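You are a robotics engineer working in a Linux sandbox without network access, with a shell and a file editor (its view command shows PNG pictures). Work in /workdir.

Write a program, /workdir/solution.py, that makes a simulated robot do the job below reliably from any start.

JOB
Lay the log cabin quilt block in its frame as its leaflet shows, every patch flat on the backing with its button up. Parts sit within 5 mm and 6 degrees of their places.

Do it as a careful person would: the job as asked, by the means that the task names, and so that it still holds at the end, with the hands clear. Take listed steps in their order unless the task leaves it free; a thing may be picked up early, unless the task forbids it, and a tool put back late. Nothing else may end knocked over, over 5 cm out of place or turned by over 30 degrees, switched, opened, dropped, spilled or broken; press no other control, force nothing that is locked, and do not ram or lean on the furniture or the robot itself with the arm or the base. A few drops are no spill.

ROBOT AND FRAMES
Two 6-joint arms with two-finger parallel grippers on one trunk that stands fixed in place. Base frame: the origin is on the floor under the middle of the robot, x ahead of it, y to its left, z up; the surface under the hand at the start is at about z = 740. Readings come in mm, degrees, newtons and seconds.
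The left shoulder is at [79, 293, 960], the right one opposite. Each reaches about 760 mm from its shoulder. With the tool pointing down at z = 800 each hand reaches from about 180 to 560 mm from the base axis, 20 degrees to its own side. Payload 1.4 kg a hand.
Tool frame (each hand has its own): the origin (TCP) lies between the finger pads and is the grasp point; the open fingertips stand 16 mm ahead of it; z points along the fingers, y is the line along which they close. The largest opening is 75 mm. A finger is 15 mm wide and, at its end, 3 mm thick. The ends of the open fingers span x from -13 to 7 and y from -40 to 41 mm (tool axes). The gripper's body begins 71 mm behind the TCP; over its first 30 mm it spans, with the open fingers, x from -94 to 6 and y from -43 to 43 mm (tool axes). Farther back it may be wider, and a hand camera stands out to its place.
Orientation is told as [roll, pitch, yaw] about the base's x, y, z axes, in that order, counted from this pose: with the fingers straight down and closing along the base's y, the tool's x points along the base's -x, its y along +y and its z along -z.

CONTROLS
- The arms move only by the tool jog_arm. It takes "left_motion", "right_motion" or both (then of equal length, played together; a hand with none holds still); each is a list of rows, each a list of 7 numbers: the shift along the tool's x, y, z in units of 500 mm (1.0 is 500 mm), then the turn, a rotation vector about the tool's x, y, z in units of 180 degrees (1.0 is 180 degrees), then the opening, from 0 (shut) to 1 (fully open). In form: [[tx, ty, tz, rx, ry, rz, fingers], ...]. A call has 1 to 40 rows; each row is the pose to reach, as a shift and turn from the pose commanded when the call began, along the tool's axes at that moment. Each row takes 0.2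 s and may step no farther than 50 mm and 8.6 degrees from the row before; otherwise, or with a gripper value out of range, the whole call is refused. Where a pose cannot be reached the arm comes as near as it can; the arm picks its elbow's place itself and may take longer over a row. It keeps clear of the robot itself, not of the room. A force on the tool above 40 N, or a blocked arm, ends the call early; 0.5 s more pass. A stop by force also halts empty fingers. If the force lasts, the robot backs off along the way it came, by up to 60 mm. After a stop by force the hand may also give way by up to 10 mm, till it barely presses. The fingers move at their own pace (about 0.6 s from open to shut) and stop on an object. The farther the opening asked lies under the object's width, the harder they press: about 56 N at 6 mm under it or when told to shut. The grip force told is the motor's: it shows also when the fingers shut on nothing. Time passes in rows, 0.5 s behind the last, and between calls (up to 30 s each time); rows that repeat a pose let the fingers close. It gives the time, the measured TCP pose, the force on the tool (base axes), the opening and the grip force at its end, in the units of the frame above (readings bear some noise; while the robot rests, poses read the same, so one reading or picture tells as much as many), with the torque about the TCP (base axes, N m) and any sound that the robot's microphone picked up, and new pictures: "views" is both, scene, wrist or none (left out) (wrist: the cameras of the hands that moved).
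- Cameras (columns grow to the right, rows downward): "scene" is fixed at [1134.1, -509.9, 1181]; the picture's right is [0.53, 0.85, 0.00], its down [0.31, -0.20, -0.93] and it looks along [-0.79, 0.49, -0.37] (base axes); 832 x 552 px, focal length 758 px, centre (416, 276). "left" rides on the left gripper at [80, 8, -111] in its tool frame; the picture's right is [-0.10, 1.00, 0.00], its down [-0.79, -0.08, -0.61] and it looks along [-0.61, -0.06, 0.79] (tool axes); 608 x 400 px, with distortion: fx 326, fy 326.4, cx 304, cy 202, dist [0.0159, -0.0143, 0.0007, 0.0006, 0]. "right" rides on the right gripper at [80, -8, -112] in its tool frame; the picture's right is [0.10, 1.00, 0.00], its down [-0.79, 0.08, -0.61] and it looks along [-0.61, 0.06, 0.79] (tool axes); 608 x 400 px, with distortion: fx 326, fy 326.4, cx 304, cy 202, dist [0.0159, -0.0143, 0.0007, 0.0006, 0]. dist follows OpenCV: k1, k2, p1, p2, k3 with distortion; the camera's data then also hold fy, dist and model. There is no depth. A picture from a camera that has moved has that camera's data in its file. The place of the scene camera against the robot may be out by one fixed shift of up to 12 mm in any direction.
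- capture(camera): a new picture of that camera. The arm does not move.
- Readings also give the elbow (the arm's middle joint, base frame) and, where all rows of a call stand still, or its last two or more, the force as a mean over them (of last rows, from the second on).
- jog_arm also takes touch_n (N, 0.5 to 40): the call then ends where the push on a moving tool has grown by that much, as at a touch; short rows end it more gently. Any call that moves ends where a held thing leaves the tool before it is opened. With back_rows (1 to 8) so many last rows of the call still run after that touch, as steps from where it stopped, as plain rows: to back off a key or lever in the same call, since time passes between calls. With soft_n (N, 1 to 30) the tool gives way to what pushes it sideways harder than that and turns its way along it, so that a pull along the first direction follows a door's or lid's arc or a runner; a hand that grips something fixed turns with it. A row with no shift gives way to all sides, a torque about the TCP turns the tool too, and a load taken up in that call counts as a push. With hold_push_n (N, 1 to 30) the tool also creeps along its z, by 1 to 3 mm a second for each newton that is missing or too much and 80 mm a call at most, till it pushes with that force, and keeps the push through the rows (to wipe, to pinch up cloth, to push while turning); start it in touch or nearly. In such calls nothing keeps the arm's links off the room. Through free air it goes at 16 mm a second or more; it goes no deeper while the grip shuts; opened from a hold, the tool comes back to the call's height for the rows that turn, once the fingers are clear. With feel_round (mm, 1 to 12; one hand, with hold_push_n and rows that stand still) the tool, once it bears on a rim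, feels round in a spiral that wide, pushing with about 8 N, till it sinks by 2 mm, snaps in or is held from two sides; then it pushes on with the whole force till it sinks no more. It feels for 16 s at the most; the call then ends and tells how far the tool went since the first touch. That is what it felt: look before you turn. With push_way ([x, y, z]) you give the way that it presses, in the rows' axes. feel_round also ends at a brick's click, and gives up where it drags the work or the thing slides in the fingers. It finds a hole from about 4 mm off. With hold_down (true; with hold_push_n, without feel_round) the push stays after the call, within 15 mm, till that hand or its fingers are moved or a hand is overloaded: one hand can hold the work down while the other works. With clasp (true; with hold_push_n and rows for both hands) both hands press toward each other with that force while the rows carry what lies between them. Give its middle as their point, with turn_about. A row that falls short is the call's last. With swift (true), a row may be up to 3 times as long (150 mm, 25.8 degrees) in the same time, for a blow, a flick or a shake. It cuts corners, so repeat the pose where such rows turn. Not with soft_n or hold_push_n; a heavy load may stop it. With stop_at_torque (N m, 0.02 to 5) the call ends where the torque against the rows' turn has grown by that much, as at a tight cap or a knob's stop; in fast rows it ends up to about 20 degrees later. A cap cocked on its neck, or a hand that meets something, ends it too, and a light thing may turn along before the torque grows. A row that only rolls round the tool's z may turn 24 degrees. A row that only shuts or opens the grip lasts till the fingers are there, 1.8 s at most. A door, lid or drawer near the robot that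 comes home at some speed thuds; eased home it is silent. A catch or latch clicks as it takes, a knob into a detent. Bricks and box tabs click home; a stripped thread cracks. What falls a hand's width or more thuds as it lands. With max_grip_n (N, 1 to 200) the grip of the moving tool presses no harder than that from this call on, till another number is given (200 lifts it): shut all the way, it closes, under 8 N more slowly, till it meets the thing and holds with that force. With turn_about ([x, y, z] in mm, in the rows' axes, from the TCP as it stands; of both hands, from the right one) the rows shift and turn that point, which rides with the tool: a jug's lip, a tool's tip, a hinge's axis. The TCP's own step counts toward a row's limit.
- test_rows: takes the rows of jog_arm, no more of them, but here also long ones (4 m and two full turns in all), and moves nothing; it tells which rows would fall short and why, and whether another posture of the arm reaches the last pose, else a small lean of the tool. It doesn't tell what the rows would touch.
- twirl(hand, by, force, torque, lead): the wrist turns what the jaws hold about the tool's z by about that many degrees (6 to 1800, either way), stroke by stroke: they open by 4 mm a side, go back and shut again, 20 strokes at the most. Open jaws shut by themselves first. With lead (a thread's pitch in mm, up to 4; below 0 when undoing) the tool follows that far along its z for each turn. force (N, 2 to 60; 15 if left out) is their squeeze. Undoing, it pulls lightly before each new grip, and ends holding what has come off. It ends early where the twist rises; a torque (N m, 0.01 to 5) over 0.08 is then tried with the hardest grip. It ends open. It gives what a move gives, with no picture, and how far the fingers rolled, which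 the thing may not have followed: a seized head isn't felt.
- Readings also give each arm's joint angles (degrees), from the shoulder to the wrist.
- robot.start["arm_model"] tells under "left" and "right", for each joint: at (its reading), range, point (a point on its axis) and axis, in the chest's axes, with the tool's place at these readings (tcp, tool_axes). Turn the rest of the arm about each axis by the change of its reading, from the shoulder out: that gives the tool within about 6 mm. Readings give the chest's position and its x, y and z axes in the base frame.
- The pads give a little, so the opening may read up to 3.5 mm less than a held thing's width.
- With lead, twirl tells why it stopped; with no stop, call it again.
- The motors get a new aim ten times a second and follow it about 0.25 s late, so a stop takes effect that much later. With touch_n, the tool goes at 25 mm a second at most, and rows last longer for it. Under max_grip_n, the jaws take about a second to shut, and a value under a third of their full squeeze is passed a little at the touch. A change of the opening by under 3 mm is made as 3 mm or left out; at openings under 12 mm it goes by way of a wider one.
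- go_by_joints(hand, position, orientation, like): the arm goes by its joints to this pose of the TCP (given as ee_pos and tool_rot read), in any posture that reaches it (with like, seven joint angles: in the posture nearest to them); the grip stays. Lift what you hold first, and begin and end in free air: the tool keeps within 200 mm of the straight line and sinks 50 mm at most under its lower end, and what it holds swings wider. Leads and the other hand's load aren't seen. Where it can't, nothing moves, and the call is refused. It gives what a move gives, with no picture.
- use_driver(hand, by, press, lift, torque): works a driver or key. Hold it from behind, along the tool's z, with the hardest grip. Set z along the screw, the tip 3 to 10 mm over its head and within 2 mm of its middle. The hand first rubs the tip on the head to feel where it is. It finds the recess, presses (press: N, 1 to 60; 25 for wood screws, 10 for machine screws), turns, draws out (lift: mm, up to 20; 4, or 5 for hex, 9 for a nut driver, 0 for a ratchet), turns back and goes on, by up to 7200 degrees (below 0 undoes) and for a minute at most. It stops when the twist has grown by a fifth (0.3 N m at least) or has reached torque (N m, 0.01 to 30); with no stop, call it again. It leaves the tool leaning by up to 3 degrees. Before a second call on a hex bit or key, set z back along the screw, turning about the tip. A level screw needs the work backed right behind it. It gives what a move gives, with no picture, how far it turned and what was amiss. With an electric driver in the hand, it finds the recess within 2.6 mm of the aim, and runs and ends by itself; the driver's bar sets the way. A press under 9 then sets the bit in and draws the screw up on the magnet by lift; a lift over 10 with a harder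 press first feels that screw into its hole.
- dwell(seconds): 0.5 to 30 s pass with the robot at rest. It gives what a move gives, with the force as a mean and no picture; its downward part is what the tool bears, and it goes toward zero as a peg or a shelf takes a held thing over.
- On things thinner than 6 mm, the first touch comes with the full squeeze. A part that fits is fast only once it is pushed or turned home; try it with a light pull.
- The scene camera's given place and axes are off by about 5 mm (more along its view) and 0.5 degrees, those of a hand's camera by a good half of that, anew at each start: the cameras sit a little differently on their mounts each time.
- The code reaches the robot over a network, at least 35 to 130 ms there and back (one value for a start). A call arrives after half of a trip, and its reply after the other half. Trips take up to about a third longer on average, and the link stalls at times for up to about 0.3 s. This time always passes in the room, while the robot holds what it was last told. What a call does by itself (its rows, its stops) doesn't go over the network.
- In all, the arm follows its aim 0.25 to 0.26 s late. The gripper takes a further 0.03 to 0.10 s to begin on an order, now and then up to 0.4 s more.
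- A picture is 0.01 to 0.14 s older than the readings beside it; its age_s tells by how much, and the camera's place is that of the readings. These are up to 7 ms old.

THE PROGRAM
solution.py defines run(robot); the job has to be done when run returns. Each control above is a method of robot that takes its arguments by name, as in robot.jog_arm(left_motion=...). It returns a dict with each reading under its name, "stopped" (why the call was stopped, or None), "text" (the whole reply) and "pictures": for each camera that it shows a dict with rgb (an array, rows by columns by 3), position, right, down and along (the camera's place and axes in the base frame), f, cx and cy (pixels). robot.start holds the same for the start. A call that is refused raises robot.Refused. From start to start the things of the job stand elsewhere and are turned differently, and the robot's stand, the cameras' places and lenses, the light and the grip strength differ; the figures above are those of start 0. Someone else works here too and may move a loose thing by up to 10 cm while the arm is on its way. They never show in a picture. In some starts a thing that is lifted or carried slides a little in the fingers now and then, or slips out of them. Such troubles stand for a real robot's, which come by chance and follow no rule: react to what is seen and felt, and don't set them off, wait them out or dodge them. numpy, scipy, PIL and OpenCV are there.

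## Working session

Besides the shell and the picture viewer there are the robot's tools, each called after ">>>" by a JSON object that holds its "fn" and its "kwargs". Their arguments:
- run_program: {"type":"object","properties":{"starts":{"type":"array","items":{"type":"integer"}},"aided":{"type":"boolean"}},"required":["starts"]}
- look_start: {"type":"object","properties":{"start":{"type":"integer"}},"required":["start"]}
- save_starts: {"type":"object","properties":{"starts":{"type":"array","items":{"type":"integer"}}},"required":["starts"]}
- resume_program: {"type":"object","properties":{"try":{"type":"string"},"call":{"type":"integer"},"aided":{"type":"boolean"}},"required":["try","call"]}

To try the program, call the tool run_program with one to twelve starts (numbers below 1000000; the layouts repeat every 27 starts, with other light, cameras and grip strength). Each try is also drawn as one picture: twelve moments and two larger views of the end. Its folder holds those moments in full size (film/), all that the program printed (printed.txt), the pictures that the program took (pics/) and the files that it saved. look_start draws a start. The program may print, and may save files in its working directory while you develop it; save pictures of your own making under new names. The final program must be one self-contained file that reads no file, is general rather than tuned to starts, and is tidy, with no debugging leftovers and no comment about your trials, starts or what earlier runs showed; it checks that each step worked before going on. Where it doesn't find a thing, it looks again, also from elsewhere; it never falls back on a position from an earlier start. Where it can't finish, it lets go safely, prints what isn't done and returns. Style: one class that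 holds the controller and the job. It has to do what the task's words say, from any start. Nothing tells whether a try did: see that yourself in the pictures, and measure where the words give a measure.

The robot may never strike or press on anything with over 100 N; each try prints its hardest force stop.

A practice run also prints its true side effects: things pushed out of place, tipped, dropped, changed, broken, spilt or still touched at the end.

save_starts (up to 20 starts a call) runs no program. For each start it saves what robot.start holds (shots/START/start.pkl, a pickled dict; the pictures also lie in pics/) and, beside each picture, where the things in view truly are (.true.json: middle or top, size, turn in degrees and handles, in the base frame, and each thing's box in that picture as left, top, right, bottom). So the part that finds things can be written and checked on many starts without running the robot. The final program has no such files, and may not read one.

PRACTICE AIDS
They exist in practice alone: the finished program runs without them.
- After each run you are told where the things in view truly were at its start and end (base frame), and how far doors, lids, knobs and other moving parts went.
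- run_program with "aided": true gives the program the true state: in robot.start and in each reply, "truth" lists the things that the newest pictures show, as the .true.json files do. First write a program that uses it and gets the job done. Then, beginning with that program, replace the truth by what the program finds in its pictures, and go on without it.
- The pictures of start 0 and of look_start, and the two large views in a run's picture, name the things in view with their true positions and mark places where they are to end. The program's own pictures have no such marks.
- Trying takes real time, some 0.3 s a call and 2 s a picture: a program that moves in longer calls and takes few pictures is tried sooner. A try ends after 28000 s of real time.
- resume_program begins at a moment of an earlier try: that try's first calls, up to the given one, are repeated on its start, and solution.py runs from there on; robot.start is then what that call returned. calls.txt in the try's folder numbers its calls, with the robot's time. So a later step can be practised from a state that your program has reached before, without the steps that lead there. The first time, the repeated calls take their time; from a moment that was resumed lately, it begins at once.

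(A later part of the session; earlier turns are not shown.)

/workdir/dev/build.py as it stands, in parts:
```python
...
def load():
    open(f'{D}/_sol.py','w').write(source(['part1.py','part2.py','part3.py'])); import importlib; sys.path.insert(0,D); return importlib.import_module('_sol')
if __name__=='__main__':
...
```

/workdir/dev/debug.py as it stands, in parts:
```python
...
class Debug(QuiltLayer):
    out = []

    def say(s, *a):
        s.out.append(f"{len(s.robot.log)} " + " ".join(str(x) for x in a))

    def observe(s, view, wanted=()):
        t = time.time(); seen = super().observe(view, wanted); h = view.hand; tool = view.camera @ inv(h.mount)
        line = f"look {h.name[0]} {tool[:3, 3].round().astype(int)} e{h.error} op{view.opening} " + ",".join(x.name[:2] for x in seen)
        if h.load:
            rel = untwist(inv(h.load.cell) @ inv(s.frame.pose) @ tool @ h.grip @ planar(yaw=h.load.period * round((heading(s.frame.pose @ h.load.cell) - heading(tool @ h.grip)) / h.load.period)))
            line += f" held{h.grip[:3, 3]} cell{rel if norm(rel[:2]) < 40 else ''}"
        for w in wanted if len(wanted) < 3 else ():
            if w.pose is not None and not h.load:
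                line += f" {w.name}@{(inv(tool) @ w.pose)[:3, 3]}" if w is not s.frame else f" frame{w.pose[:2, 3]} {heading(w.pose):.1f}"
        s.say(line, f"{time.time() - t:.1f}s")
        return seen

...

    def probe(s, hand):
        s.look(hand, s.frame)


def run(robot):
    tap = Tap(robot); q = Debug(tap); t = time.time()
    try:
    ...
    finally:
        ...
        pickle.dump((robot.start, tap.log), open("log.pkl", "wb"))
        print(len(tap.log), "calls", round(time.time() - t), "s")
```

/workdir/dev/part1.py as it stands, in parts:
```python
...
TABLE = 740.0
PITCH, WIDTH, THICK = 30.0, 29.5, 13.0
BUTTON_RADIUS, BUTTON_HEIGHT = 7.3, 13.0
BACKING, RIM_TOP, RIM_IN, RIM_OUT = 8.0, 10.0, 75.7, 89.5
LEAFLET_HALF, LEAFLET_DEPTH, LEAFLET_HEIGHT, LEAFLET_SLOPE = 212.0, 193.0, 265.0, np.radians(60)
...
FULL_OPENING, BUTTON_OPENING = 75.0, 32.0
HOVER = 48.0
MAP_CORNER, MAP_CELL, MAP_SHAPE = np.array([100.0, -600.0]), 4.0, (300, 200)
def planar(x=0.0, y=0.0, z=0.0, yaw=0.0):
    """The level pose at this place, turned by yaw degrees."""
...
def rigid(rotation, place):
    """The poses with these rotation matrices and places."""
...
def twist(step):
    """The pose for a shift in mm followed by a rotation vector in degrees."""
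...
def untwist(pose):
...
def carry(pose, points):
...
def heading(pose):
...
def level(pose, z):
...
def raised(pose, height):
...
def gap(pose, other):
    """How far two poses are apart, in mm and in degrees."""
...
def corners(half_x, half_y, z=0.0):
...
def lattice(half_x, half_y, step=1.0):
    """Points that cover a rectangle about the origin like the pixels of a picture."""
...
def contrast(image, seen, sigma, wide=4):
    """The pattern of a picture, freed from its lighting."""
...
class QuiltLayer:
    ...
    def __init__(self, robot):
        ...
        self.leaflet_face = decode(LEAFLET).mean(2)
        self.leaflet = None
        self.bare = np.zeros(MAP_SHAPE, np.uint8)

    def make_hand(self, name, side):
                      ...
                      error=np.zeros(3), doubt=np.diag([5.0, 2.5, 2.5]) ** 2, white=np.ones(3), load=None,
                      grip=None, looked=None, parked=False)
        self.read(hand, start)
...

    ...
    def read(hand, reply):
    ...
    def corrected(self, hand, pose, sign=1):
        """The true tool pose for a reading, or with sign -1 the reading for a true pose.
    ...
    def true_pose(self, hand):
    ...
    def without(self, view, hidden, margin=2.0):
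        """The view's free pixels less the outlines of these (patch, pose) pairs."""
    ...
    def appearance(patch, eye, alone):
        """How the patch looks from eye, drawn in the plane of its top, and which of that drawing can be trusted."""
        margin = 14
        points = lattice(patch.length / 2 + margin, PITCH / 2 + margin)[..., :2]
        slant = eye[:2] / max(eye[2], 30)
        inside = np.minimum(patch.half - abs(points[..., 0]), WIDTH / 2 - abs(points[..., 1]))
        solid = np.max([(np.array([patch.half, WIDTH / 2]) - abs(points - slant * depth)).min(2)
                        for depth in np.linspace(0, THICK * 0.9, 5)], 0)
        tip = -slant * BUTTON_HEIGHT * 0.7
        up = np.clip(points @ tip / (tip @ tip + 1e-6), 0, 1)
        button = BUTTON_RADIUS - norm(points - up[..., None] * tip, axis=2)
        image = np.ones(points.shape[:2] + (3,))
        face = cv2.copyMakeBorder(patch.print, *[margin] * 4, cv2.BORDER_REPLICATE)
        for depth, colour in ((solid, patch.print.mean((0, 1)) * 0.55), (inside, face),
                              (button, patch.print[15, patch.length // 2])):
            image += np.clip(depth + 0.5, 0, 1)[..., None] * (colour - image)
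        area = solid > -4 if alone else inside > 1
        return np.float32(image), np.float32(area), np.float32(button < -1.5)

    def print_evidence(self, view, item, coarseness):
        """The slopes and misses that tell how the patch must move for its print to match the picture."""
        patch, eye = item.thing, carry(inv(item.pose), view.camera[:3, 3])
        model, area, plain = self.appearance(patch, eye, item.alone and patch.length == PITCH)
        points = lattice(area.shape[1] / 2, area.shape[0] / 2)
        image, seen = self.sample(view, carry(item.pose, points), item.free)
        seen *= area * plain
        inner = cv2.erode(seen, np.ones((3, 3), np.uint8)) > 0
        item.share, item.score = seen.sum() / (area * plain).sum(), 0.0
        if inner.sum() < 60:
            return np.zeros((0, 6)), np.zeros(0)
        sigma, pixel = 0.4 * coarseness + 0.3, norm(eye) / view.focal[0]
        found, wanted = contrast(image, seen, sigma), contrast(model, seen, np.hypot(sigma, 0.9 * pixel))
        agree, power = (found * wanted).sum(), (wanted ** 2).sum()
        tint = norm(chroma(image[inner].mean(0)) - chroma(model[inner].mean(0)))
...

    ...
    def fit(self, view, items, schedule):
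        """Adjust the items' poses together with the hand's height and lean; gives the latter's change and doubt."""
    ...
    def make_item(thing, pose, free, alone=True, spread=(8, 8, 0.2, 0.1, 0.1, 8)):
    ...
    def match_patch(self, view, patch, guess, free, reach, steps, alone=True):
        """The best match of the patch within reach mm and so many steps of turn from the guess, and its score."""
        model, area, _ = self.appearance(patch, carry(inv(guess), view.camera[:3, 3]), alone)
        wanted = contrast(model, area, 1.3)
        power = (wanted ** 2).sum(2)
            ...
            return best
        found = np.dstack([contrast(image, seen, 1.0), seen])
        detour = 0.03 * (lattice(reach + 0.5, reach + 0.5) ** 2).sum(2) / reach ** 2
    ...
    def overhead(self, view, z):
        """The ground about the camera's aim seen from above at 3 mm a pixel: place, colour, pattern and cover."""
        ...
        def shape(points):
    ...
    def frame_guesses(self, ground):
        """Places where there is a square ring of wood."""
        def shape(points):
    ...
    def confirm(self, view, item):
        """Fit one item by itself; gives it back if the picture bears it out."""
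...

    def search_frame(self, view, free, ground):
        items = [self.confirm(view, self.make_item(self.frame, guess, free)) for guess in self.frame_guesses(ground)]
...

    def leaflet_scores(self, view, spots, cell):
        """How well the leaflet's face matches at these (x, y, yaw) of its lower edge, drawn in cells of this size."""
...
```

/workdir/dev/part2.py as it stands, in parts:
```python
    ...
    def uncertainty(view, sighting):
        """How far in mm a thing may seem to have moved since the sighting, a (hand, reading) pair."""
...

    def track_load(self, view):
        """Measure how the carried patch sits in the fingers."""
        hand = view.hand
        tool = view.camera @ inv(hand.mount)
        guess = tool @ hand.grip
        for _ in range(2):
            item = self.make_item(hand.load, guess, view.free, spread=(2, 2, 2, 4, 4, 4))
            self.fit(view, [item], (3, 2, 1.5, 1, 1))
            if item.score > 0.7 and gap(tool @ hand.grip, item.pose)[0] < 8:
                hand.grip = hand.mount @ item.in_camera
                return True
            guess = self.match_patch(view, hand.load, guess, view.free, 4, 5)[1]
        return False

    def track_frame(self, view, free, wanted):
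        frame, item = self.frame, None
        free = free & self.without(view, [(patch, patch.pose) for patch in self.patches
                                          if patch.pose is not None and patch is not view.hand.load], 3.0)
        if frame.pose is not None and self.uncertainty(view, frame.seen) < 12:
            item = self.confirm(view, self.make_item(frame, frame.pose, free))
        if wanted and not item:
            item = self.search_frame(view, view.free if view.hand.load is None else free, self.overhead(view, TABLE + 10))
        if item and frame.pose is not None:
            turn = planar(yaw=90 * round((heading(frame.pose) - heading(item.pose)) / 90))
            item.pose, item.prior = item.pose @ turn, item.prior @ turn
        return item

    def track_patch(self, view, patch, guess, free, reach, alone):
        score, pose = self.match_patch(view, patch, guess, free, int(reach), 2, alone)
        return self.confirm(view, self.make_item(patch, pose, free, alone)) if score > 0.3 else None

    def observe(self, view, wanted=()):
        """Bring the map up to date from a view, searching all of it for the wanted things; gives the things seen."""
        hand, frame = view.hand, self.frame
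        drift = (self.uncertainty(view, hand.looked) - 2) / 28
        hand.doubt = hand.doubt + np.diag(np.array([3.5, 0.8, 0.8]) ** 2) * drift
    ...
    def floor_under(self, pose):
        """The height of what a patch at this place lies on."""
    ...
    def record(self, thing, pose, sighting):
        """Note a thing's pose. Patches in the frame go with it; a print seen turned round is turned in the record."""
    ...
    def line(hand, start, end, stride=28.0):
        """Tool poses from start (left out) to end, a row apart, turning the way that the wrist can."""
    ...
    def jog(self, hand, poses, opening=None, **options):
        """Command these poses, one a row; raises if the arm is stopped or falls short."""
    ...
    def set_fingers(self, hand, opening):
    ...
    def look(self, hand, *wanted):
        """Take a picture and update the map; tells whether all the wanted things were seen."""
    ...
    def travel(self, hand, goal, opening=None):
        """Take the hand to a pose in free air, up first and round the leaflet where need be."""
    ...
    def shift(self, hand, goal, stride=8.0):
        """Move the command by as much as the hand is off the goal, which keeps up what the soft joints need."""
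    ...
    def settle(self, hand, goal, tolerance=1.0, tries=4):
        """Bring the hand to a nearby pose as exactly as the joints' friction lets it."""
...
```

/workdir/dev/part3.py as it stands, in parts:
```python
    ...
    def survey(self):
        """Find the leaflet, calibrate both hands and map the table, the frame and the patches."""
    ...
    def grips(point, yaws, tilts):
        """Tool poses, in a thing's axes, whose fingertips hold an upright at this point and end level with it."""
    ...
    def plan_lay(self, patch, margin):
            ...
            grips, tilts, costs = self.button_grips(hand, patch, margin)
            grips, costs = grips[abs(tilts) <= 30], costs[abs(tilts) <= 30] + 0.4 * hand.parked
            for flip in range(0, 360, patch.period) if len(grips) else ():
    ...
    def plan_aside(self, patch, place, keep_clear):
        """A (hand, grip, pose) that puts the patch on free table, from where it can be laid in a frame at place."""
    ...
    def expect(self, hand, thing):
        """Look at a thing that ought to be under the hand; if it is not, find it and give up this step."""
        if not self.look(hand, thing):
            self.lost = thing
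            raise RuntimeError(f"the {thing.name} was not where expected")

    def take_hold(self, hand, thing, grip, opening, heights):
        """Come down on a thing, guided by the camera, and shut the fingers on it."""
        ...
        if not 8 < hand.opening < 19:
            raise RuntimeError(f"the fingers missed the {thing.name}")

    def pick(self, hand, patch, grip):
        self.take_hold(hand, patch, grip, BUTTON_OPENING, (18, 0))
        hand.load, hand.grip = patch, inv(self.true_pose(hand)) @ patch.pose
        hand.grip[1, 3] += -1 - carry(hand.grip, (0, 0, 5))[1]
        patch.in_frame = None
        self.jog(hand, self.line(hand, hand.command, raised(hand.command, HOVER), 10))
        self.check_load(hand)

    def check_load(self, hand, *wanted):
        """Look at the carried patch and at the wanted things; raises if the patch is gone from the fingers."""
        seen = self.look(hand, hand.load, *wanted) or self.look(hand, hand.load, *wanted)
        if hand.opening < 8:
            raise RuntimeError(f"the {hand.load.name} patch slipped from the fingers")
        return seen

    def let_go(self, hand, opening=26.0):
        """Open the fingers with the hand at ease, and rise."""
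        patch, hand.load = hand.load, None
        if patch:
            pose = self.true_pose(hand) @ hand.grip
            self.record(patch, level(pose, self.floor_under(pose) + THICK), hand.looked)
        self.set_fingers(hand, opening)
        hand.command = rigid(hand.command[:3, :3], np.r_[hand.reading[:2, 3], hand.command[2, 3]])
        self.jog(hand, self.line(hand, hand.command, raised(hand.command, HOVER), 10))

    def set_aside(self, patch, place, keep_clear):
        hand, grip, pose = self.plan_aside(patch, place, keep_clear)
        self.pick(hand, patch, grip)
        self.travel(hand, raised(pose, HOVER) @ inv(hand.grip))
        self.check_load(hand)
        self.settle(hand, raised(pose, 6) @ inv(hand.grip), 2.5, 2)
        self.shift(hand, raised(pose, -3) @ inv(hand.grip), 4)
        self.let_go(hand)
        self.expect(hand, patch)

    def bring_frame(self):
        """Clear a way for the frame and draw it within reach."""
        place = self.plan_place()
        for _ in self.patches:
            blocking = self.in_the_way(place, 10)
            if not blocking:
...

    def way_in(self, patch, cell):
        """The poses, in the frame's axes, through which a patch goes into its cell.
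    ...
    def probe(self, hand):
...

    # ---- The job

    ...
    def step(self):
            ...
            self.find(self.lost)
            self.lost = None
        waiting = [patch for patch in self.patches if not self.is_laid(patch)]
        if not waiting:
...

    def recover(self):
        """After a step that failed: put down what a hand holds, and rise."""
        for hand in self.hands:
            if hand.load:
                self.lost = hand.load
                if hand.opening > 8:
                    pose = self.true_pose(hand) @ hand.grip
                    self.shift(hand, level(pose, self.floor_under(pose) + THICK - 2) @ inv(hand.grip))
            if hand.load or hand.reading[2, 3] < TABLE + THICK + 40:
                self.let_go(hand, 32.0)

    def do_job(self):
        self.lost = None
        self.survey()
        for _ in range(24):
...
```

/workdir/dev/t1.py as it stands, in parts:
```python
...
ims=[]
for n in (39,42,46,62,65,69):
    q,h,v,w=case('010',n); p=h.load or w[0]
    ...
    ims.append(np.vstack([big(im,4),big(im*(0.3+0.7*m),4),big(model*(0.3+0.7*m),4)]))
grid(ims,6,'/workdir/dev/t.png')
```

```bash
cd /workdir/dev; python - <<'EOF'
s=open('part1.py').read()
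s=s.replace("BACKING, RIM_TOP, RIM_IN, RIM_OUT = 8.0, 10.0, 75.7, 89.5","BACKING, RIM_TOP, RIM_IN, RIM_OUT = 8.2, 9.7, 75.5, 89.5")
a=s.index("        margin = 14\n"); b=s.index("    def print_evidence")
s=s[:a]+'''        margin = 14
        points = lattice(patch.length / 2 + margin, PITCH / 2 + margin)[..., :2]
        slant = (points - eye[:2]) / max(eye[2], 30)
        layers = [(np.array([patch.half, WIDTH / 2]) - abs(points + slant * depth)).min(2)
                  for depth in np.linspace(0, THICK - 1, 5)]
        top, solid = layers[0], np.max(layers, 0)
        button = BUTTON_RADIUS - np.min([norm(points - slant * height, axis=2)
                                         for height in np.linspace(0, BUTTON_HEIGHT - 4, 5)], 0)
        image = np.ones(points.shape[:2] + (3,))
        face = cv2.copyMakeBorder(patch.print, *[margin] * 4, cv2.BORDER_REPLICATE)
        for depth, colour in ((solid, patch.print.mean((0, 1)) * 0.7), (top, face),
                              (button, patch.print[15, patch.length // 2])):
            image += np.clip(depth + 0.5, 0, 1)[..., None] * (colour - image)
        if patch.length > PITCH:
            area = solid > -4 if alone else top > 1
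        elif alone:
            area = (solid > -4) & ((top > 0) | (solid < 1.5))
        else:
            area = (top > 0) | ((top > -2.5) & (solid < top + 0.3))
        return np.float32(image), np.float32(area), np.float32(button < -1.5)

    @staticmethod
    def pattern(patch, image, seen, sigma):
        """What is compared of a patch. The squares show little print, so their colour counts, free of all shade."""
        if patch.length == PITCH:
            image = image / (image.mean(2, keepdims=True) + 0.03)
        return contrast(image, seen, sigma)

'''+s[b:]
s=s.replace("""        found, wanted = contrast(image, seen, sigma), contrast(model, seen, np.hypot(sigma, 0.9 * pixel))
""","""        found = self.pattern(patch, image, seen, sigma)
        wanted = self.pattern(patch, model, seen, np.hypot(sigma, 0.9 * pixel))
""")
s=s.replace("wanted = contrast(model, area, 1.3)","wanted = self.pattern(patch, model, area, 1.3)").replace("np.dstack([contrast(image, seen, 1.0), seen])","np.dstack([self.pattern(patch, image, seen, 1.0), seen])")
open('part1.py','w').write(s)
EOF
sed -i 's/(39,42,46,62,65,69)/(39,42,46,62,65,69,130,133)/; s/grid(ims,6/grid(ims,8/; s/,4)/,3)/g' t1.py; python t1.py; cat t_find.py
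```

```text
39 0.94262457 0.77105266 [ 0.38 -0.03  0.5  -0.53 -1.59 -0.06]
42 0.9409221 0.66870093 [-0.13  0.38 -0.34  0.47  0.14 -1.7 ]
46 0.92781806 0.6689956 [-0.03  0.37 -0.14  0.29 -0.26 -1.62]
62 0.9218466 0.7766498 [-0.91  0.66 -1.99 -0.64 -1.75  2.03]
65 0.93757427 0.66492146 [-0.87  0.03 -1.13  1.33 -3.81 -0.24]
69 0.9087302 0.6666667 [-1.65  0.74 -2.8  -2.85 -0.89  2.51]
130 0.77480483 0.802521 [-2.77  2.53 -0.2   6.63 -2.72 -3.47]
133 0.8071439 0.7996619 [-2.57  2.34 -0.59  6.19 -2.32 -3.83]
import sys,time; sys.path.insert(0,'dev')
import build; S=build.load()
from vis import *
import tex2
from types import SimpleNamespace as NS
np.set_printoptions(precision=1,suppress=True,linewidth=200)
V,off,M=pickle.load(open('dev/finger.pkl','rb'))
T,TM,views,obj,lens=pickle.load(open('dev/tex2.pkl','rb')); tex2.lens.update(lens)
def runs():
    i=0
    for run,s,n in(('008',0,19),('008',0,None),('009',17,24),('009',23,99),('009',20,99)):
        L=pickle.load(open(f'runs/{run}_start{s}/log.pkl','rb')); st=L[0][2]; L=L[:n] if n else L[-10:]; R=[]
        for tag,cm,r in L:
            if tag=='tex' and cm[0] in r.get('pictures',{}): R.append((cm[0],r,views[i])); i+=1
        yield s,st,R
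if __name__=='__main__':
  stat=np.zeros((10,4),int); E=[]
  for s,st,R in runs():
    q=S.QuiltLayer(NS(start=st)); TH=[x for x in truth(s) if 'patch' in x['name']]+[x for x in truth(s) if 'frame' in x['name']]
    for h in q.hands:
        vs=[]
        for n,r,v in R:
            if n==h.name: q.read(h,r); vs.append(q.make_view(r['pictures'][n],h)); vs[-1].ref=v
        if not vs: continue
        m0=h.mount; q.calibrate(h,vs[:5]); print(s,h.name,'mount',h.mount[:3,3]-m0[:3,3],off[(s,h.name)][:3],h.white*100)
        for v in vs:
            t=time.time(); h.doubt=h.doubt+np.diag([2,.5,.5])**2; q.develop(v); g=q.overhead(v,747); ref=v.ref; c=tex2.vc(ref); C=S.rigid(c[0].T,c[1]); items=[]; line=''
            for k,th in enumerate(q.patches+[q.frame]):
                it=q.search_patch(v,th,v.free,q.patch_guesses(g,th)) if k<9 else q.search_frame(v,v.free,g)
                o=obj[s][k] if k<9 else [*TH[9]['centre'][:2],TH[9]['yaw']]
                P=S.planar(o[0],o[1],752 if k<9 else 746,o[2]+90); rel=v.camera@np.linalg.inv(C)@P
                vis=q.sample(v,S.carry(rel,S.lattice(*((th.half,15) if k<9 else (89,89)),2)))[1].mean()
                if it: it.P=P; it.k=k; items.append(it)
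                elif vis>.6 and np.linalg.norm(rel[:3,3]-v.camera[:3,3])<350 and ref['ncc'].max()>.8: stat[k,1]+=1; line+=f' miss:{th.name}({vis:.1f},{np.linalg.norm(rel[:3,3]-v.camera[:3,3]):.0f})'
            if items:
                ch,h.doubt=q.fit(v,items,(2,1,1)); h.error=h.error+ch; q.develop(v)
            for it in items:
                e=S.untwist(np.linalg.inv(it.P)@C@np.linalg.inv(v.camera)@it.pose); e[5]=S.wrap(e[5],it.thing.period)
                if ref['ncc'].max()>.8 and ref['sd'][3:].max()<.5:
                    bad=np.hypot(*e[:2])>3 or abs(e[5])>3; stat[it.k,2 if bad else 0]+=1
                    if bad: line+=f' BAD:{it.thing.name} {e[[0,1,5]]} {it.score:.2f} {it.share:.2f}'
                    else: E.append((it.k,it.score,*e))
            if line: print([id(x) for x in views].index(id(ref)),round(time.time()-t,1),h.error,line)
  print(stat.T); E=np.array(E)
  for k in range(10): e=E[E[:,0]==k]; print(k,np.percentile(e[:,1],[0,50])*100,e[:,2:].mean(0),e[:,2:].std(0))
```

View /workdir/dev/t.png

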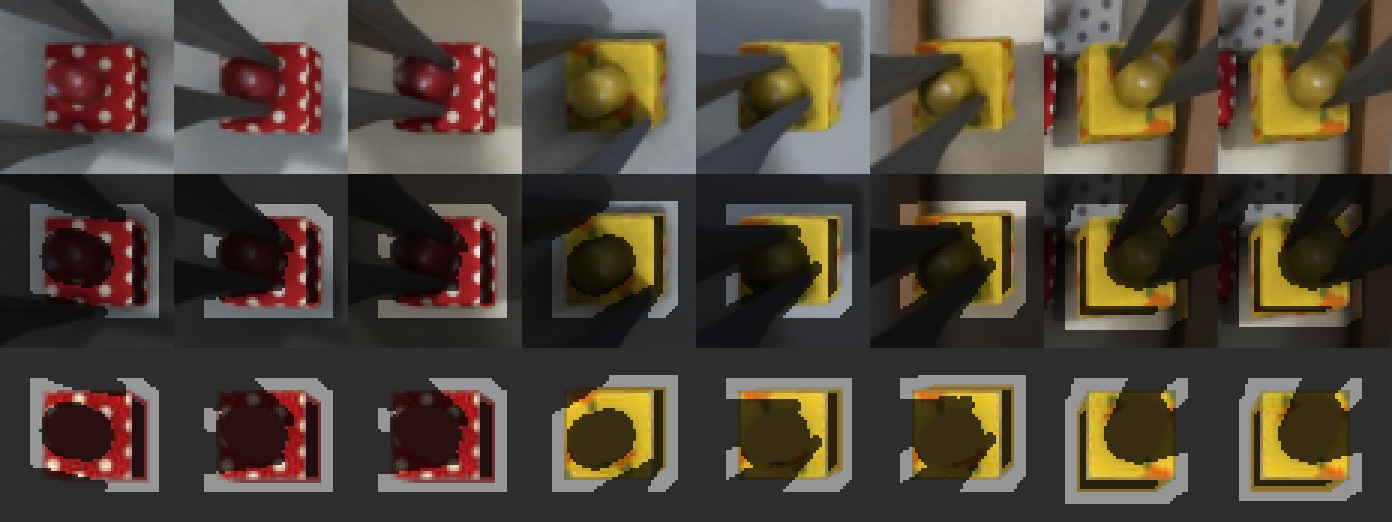

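```bash
cd /workdir/dev; python - <<'EOF'
s=open('part2.py').read()
a=s.index("    def track_load"); b=s.index("    def track_patch")
s=s[:a]+'''    def track_load(self, view):
        """Measure how the carried patch sits in the fingers."""
        hand, patch = view.hand, view.hand.load
        tool = view.camera @ inv(hand.mount)
        spread = (2, 2, 2, 4, 4, 4) if patch.length > PITCH else (2, 2, 0.2, 0.5, 0.5, 4)
        guess = tool @ hand.grip
        for _ in range(2):
            item = self.make_item(patch, guess, view.free, spread=spread)
            self.fit(view, [item], (3, 2, 1.5, 1, 1))
            if item.score > 0.7 and gap(tool @ hand.grip, item.pose)[0] < 8:
                hand.grip = hand.mount @ item.in_camera
                return True
            guess = self.match_patch(view, patch, guess, view.free, 4, 5)[1]
        return False

    def track_frame(self, view, free, wanted):
        def beside_patches(pose):
            laid = [patch for patch in self.patches if patch.in_frame is not None]
            return free & self.without(view, [(patch, pose @ patch.in_frame) for patch in laid], 2.5)

        frame, item = self.frame, None
        if frame.pose is not None and self.uncertainty(view, frame.seen) < 12:
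            item = self.confirm(view, self.make_item(frame, frame.pose, beside_patches(frame.pose)))
        if wanted and not item:
            guesses = self.frame_guesses(self.overhead(view, TABLE + BACKING))
            if frame.pose is not None:
                turns = [90 * round((heading(frame.pose) - heading(guess)) / 90) for guess in guesses]
                guesses = [guess @ planar(yaw=turn) for guess, turn in zip(guesses, turns)] + [frame.pose]
            items = [self.confirm(view, self.make_item(frame, guess, beside_patches(guess))) for guess in guesses]
            item = max(filter(None, items), key=lambda item: item.score * item.share, default=None)
        if item:
            item.free = beside_patches(item.pose)
        return item

'''+s[b:]
open('part2.py','w').write(s)
s=open('part1.py').read()
a=s.index("    def search_frame"); b=s.index("    def leaflet_scores")
s=s[:a]+s[b:]
s=s.replace("        self.leaflet = None\n","        self.leaflet = None\n        self.lost = None\n")
s=s.replace("grip=None, looked=None","grip=None, origin=None, looked=None")
open('part1.py','w').write(s)

s=open('part3.py').read()
a=s.index("    def way_in"); b=s.index("    # ---- The job")
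s=s[:a]+'''    @staticmethod
    def inward(cell):
        """The way, in the frame's axes, from a cell to the patches that are laid before it."""
        column, row = cell[:2, 3] / PITCH
        return -np.sign([column * (abs(column) > abs(row)), row * (abs(row) >= abs(column)), 0])

    def way_in(self, patch, cell):
        """The poses, in the frame's axes, through which a patch goes into its cell: above, beside, against and in.

        It comes down a little outside and slides in against those laid before. One that goes next to the rim dips its
        inner edge, so that it pushes them together while its outer edge glides off the rim.
        """
        inward = self.inward(cell)
        at_rim = abs(cell[:2, 3]).max() > 1.5 * PITCH
        depths = [(carry(other.in_frame, corners(other.half, WIDTH / 2)) - cell[:3, 3]) @ inward
                  for other in self.patches if other.in_frame is not None and other is not patch]
        outside = np.clip(WIDTH / 2 - np.min(depths, initial=WIDTH / 2), 0, 8) + 4
        # An end that would meet the rim is kept off it; the next strip pushes it home.
        along = cell[:3, 3] - inward * (cell[:3, 3] @ inward) - (0, 0, THICK)
        foot = cell[:3, 3] - (0, 0, THICK) - 2.2 * np.sign(along) * (patch.length == 4 * PITCH)
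        dip = Rotation.from_rotvec(np.cross((0, 0, 1), inward) * 7 * at_rim, degrees=True).as_matrix()
        push, height = (2.0, RIM_TOP) if at_rim else (0.0, 4.0)
        stops = ((dip, -outside, THICK + 7), (dip, -outside, height), (dip, push, height), (np.eye(3), push, 0))
        return [rigid(turn @ cell[:3, :3], foot + inward * slide + (0, 0, up)) @ planar(z=THICK)
                for turn, slide, up in stops]

    def load_in_frame(self, hand):
        return inv(self.frame.pose) @ self.true_pose(hand) @ hand.grip

    def tool_for(self, hand, pose):
        """The tool pose that brings the carried patch to this pose in the frame's axes."""
        return self.frame.pose @ pose @ inv(hand.grip)

    def align(self, hand, pose, tolerance, rounds):
        """Bring the carried patch to a pose in the frame's axes, guided by the camera."""
        for _ in range(rounds):
            self.settle(hand, self.tool_for(hand, pose), 0.7 * tolerance, 3)
            self.check_load(hand)
            off = untwist(inv(pose) @ self.load_in_frame(hand))
            if norm(off[:2]) < tolerance and abs(off[2]) < 2 * tolerance and abs(off[5]) < tolerance:
                break

    def press(self, hand, poses):
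        """Lead the carried patch through these poses in the frame's axes; the soft arm gives way to what it meets."""
        for pose in poses:
            goal = self.corrected(hand, self.tool_for(hand, pose), -1)
            self.jog(hand, self.line(hand, hand.command, raised(goal, -PRESS), 2.5))
        self.check_load(hand)
        return self.load_in_frame(hand)[2, 3] < THICK + 2.5

    def lay(self, hand, patch, grip, cell):
        self.pick(hand, patch, grip)
        above = self.way_in(patch, cell)[0]
        self.travel(hand, self.tool_for(hand, raised(above, HOVER - THICK - 10)))
        self.check_load(hand)
        for _ in range(3):
            above, beside, against, home = self.way_in(patch, cell)
            self.settle(hand, self.tool_for(hand, raised(above, 10)), 2.5, 2)
            self.align(hand, above, 1.5, 3)
            self.settle(hand, self.tool_for(hand, beside), 1.5, 2)
            self.align(hand, against, 1.0, 3)
            if self.press(hand, [home]):
                break
            rocking = [planar(*self.inward(cell) * 2) @ home @ twist(np.array([5, 0, 0, 0, 1.5, 0]) * sign)
                       for sign in (1, -1, 0)]
            if self.press(hand, rocking):
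                break
            self.jog(hand, self.line(hand, hand.command, raised(hand.command, 25), 6))
        else:
            raise RuntimeError(f"the {patch.name} patch does not go into its place")
        self.let_go(hand)
        self.look(hand, self.frame, patch)

'''+s[b:]
a=s.index("    def pick("); b=s.index("    def bring_frame")
s=s[:a]+'''    def pick(self, hand, patch, grip):
        self.take_hold(hand, patch, grip, BUTTON_OPENING, (18, 0))
        hand.load, hand.origin, hand.grip = patch, patch.pose, inv(self.true_pose(hand)) @ patch.pose
        hand.grip[1, 3] += -1 - carry(hand.grip, (0, 0, 5))[1]
        patch.in_frame = None
        self.jog(hand, self.line(hand, hand.command, raised(hand.command, HOVER + 4), 10))
        self.check_load(hand, False)

    def check_load(self, hand, over_frame=True):
        """Look at the carried patch and the frame under it; raises if either is gone."""
        wanted = [self.frame] * over_frame
        seen = hand.opening < 8 or self.look(hand, *wanted) or self.look(hand, *wanted)
        if hand.opening < 8:
            raise RuntimeError(f"the {hand.load.name} patch slipped from the fingers")
        if not seen:
            self.lost = self.frame
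            raise RuntimeError("the frame was not where expected")

    def let_go(self, hand, opening=23.0):
        """Open the fingers with the hand at ease, and rise."""
        patch, hand.load = hand.load, None
        if patch:
            pose = self.true_pose(hand) @ hand.grip
            self.record(patch, level(pose, self.floor_under(pose) + THICK), hand.looked)
        self.jog(hand, self.line(hand, hand.command, raised(hand.reading, -1), 5))
        self.set_fingers(hand, opening)
        self.jog(hand, self.line(hand, hand.command, raised(hand.command, HOVER + 4), 10))

    def put_down(self, hand, pose):
        self.travel(hand, raised(pose, HOVER) @ inv(hand.grip))
        self.check_load(hand, False)
        self.settle(hand, raised(pose, 8) @ inv(hand.grip), 2.5, 2)
        self.shift(hand, raised(pose, -3) @ inv(hand.grip), 4)
        self.let_go(hand)

    def set_aside(self, patch, place, keep_clear):
        hand, grip, pose = self.plan_aside(patch, place, keep_clear)
        self.pick(hand, patch, grip)
        self.put_down(hand, pose)
        self.expect(hand, patch)

'''+s[b:]
s=s.replace('''            raise RuntimeError(f"the fingers missed the {thing.name}")''','''            self.lost = thing
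            raise RuntimeError(f"the fingers missed the {thing.name}")''')
s=s.replace("grips, costs = grips[abs(tilts) <= 30], costs[abs(tilts) <= 30] + 0.4 * hand.parked","upright = (tilts >= -10) & (tilts <= 30)\n            grips, costs = grips[upright], costs[upright] + 0.4 * hand.parked")
a=s.index("    def recover"); b=s.index("    def do_job")
s=s[:a]+'''    def recover(self):
        """After a step that failed: put back what a hand holds, and rise."""
        for hand in self.hands:
            if hand.load and hand.opening > 8:
                self.put_down(hand, hand.origin)
            elif hand.load or hand.reading[2, 3] < TABLE + THICK + 40:
                self.lost = hand.load or self.lost
                self.let_go(hand, BUTTON_OPENING)

'''+s[b:]
s=s.replace("        self.lost = None\n        self.survey()","        self.survey()")
open('part3.py','w').write(s)
s=open('part1.py').read().replace("HOVER = 48.0","HOVER, PRESS = 48.0, 8.0"); open('part1.py','w').write(s)

s=open('debug.py').read()
s=s.replace('''    def probe(s, hand):
        s.look(hand, s.frame)
''','''    def press(s, hand, poses):
        s.say("PRESS", len(poses)); return super().press(hand, poses)
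''')
s=s.replace("    out = []\n","    out, states = [], {}\n").replace('''        t = time.time(); seen =''','''        s.states[len(s.robot.log)] = pickle.dumps(({k: v for k, v in vars(s).items() if k in ("hands", "patches", "frame", "leaflet")}, view.hand.name, [w.name for w in wanted]))
        t = time.time(); seen =''')
s=s.replace('''        print(len(tap.log)''','''        pickle.dump(q.states, open("states.pkl", "wb"))
        print(len(tap.log)''')
s=s.replace('''            line += f" held{h.grip[:3, 3]} cell{rel if norm(rel[:2]) < 40 else ''}"''','''            c = h.load.cell[:3, :3]; line += f" held{h.grip[:3, 3]} " + (f"cell{np.r_[c @ rel[:3], rel[3:]]}" if norm(rel[:2]) < 40 else "")''')
s=s.replace("        for w in wanted if len(wanted) < 3 else ():\n            if w.pose is not None and not h.load:","        for w in wanted if len(wanted) < 3 else ():\n            if w.pose is not None and not h.load:")
open('debug.py','w').write(s)
EOF
cd ..; python dev/build.py debug.py
```

```text
1441 lines
```

>>> {"fn": "run_program", "kwargs": {"starts": [23], "aided": true}}

```text
start 23: the program ran to its end; ended at 758 s after 505 calls; force stops 0; side effects: patch pink is still touched; picture: runs/011_start23/film.png
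truly, at the start (base frame, mm): quilt block frame middle [397.0, -129.0, 749.0], turned 132.0 degrees; square patch middle [267.0, 60.0, 753.0], turned 173.0 degrees; square patch middle [562.0, -199.0, 753.0], turned -152.0 degrees; strip patch middle [469.0, 232.0, 753.0], turned -160.0 degrees; strip patch middle [580.0, 277.0, 753.0], turned -78.0 degrees; strip patch middle [334.0, 272.0, 753.0], turned 95.0 degrees; strip patch middle [417.0, 47.0, 753.0], turned -90.0 degrees; strip patch middle [596.0, 175.0, 753.0], turned -26.0 degrees; strip patch middle [472.0, 111.0, 753.0], turned 96.0 degrees; strip patch middle [575.0, 54.0, 753.0], turned -93.0 degrees; thread guide bar middle [458.0, -370.0, 746.0], turned -90.0 degrees; cone stand base middle [587.0, -385.0, 748.0], turned -90.0 degrees; mast thumb nut middle [445.0, -495.0, 747.0], turned -90.0 degrees; spool pin middle [490.0, -550.0, 796.0], turned -90.0 degrees; spool pin middle [535.0, -550.0, 796.0], turned -90.0 degrees
truly, at the end (base frame, mm): quilt block frame middle [397.0, -128.0, 749.0], turned 132.0 degrees; square patch middle [392.0, -94.0, 761.0], turned 42.0 degrees; square patch middle [380.0, -65.0, 761.0], turned 39.0 degrees; strip patch middle [427.0, -71.0, 761.0], turned -139.0 degrees; strip patch middle [430.0, -145.0, 761.0], turned -48.0 degrees; strip patch middle [370.0, -152.0, 761.0], turned 38.0 degrees; strip patch middle [419.0, 36.0, 756.0], turned -89.0 degrees; strip patch middle [596.0, 175.0, 753.0], turned -26.0 degrees; strip patch middle [472.0, 111.0, 753.0], turned 96.0 degrees; strip patch middle [575.0, 54.0, 753.0], turned -93.0 degrees; quilt block leaflet middle [794.0, 89.0, 873.0], turned -88.0 degrees; thread guide bar middle [458.0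, -370.0, 746.0], turned -90.0 degrees
Trying again: the fingers missed the white.
Trying again: the fingers missed the white.
Trying again: the fingers missed the white.
Trying again: the frame was not where expected.
Trying again: the frame was not where expected.
Trying again: the frame was not where expected.
Trying again: the frame was not where expected.
Trying again: the right arm fell short (out of reach).
^^^^^^^^^^^^^^^^^^^^^^^^^^^^^^^^^^^^^^^^^^
  File "solution.py", line 781, in travel
    self.route(hand, self.corrected(hand, goal, -1), opening)
    ~~~~~~~~~~^^^^^^^^^^^^^^^^^^^^^^^^^^^^^^^^^^^^^^^^^^^^^^^
  File "solution.py", line 808, in route
    self.jog(hand, [pose for leg in legs for pose in (*leg, leg[-1])], opening)
    ~~~~~~~~^^^^^^^^^^^^^^^^^^^^^^^^^^^^^^^^^^^^^^^^^^^^^^^^^^^^^^^^^^^^^^^^^^^
  File "solution.py", line 762, in jog
    raise RuntimeError(f"the {hand.name} arm fell short ({reply['stopped'] or 'out of reach'})")
RuntimeError: the right arm fell short (out of reach)

505 calls 616 s
```

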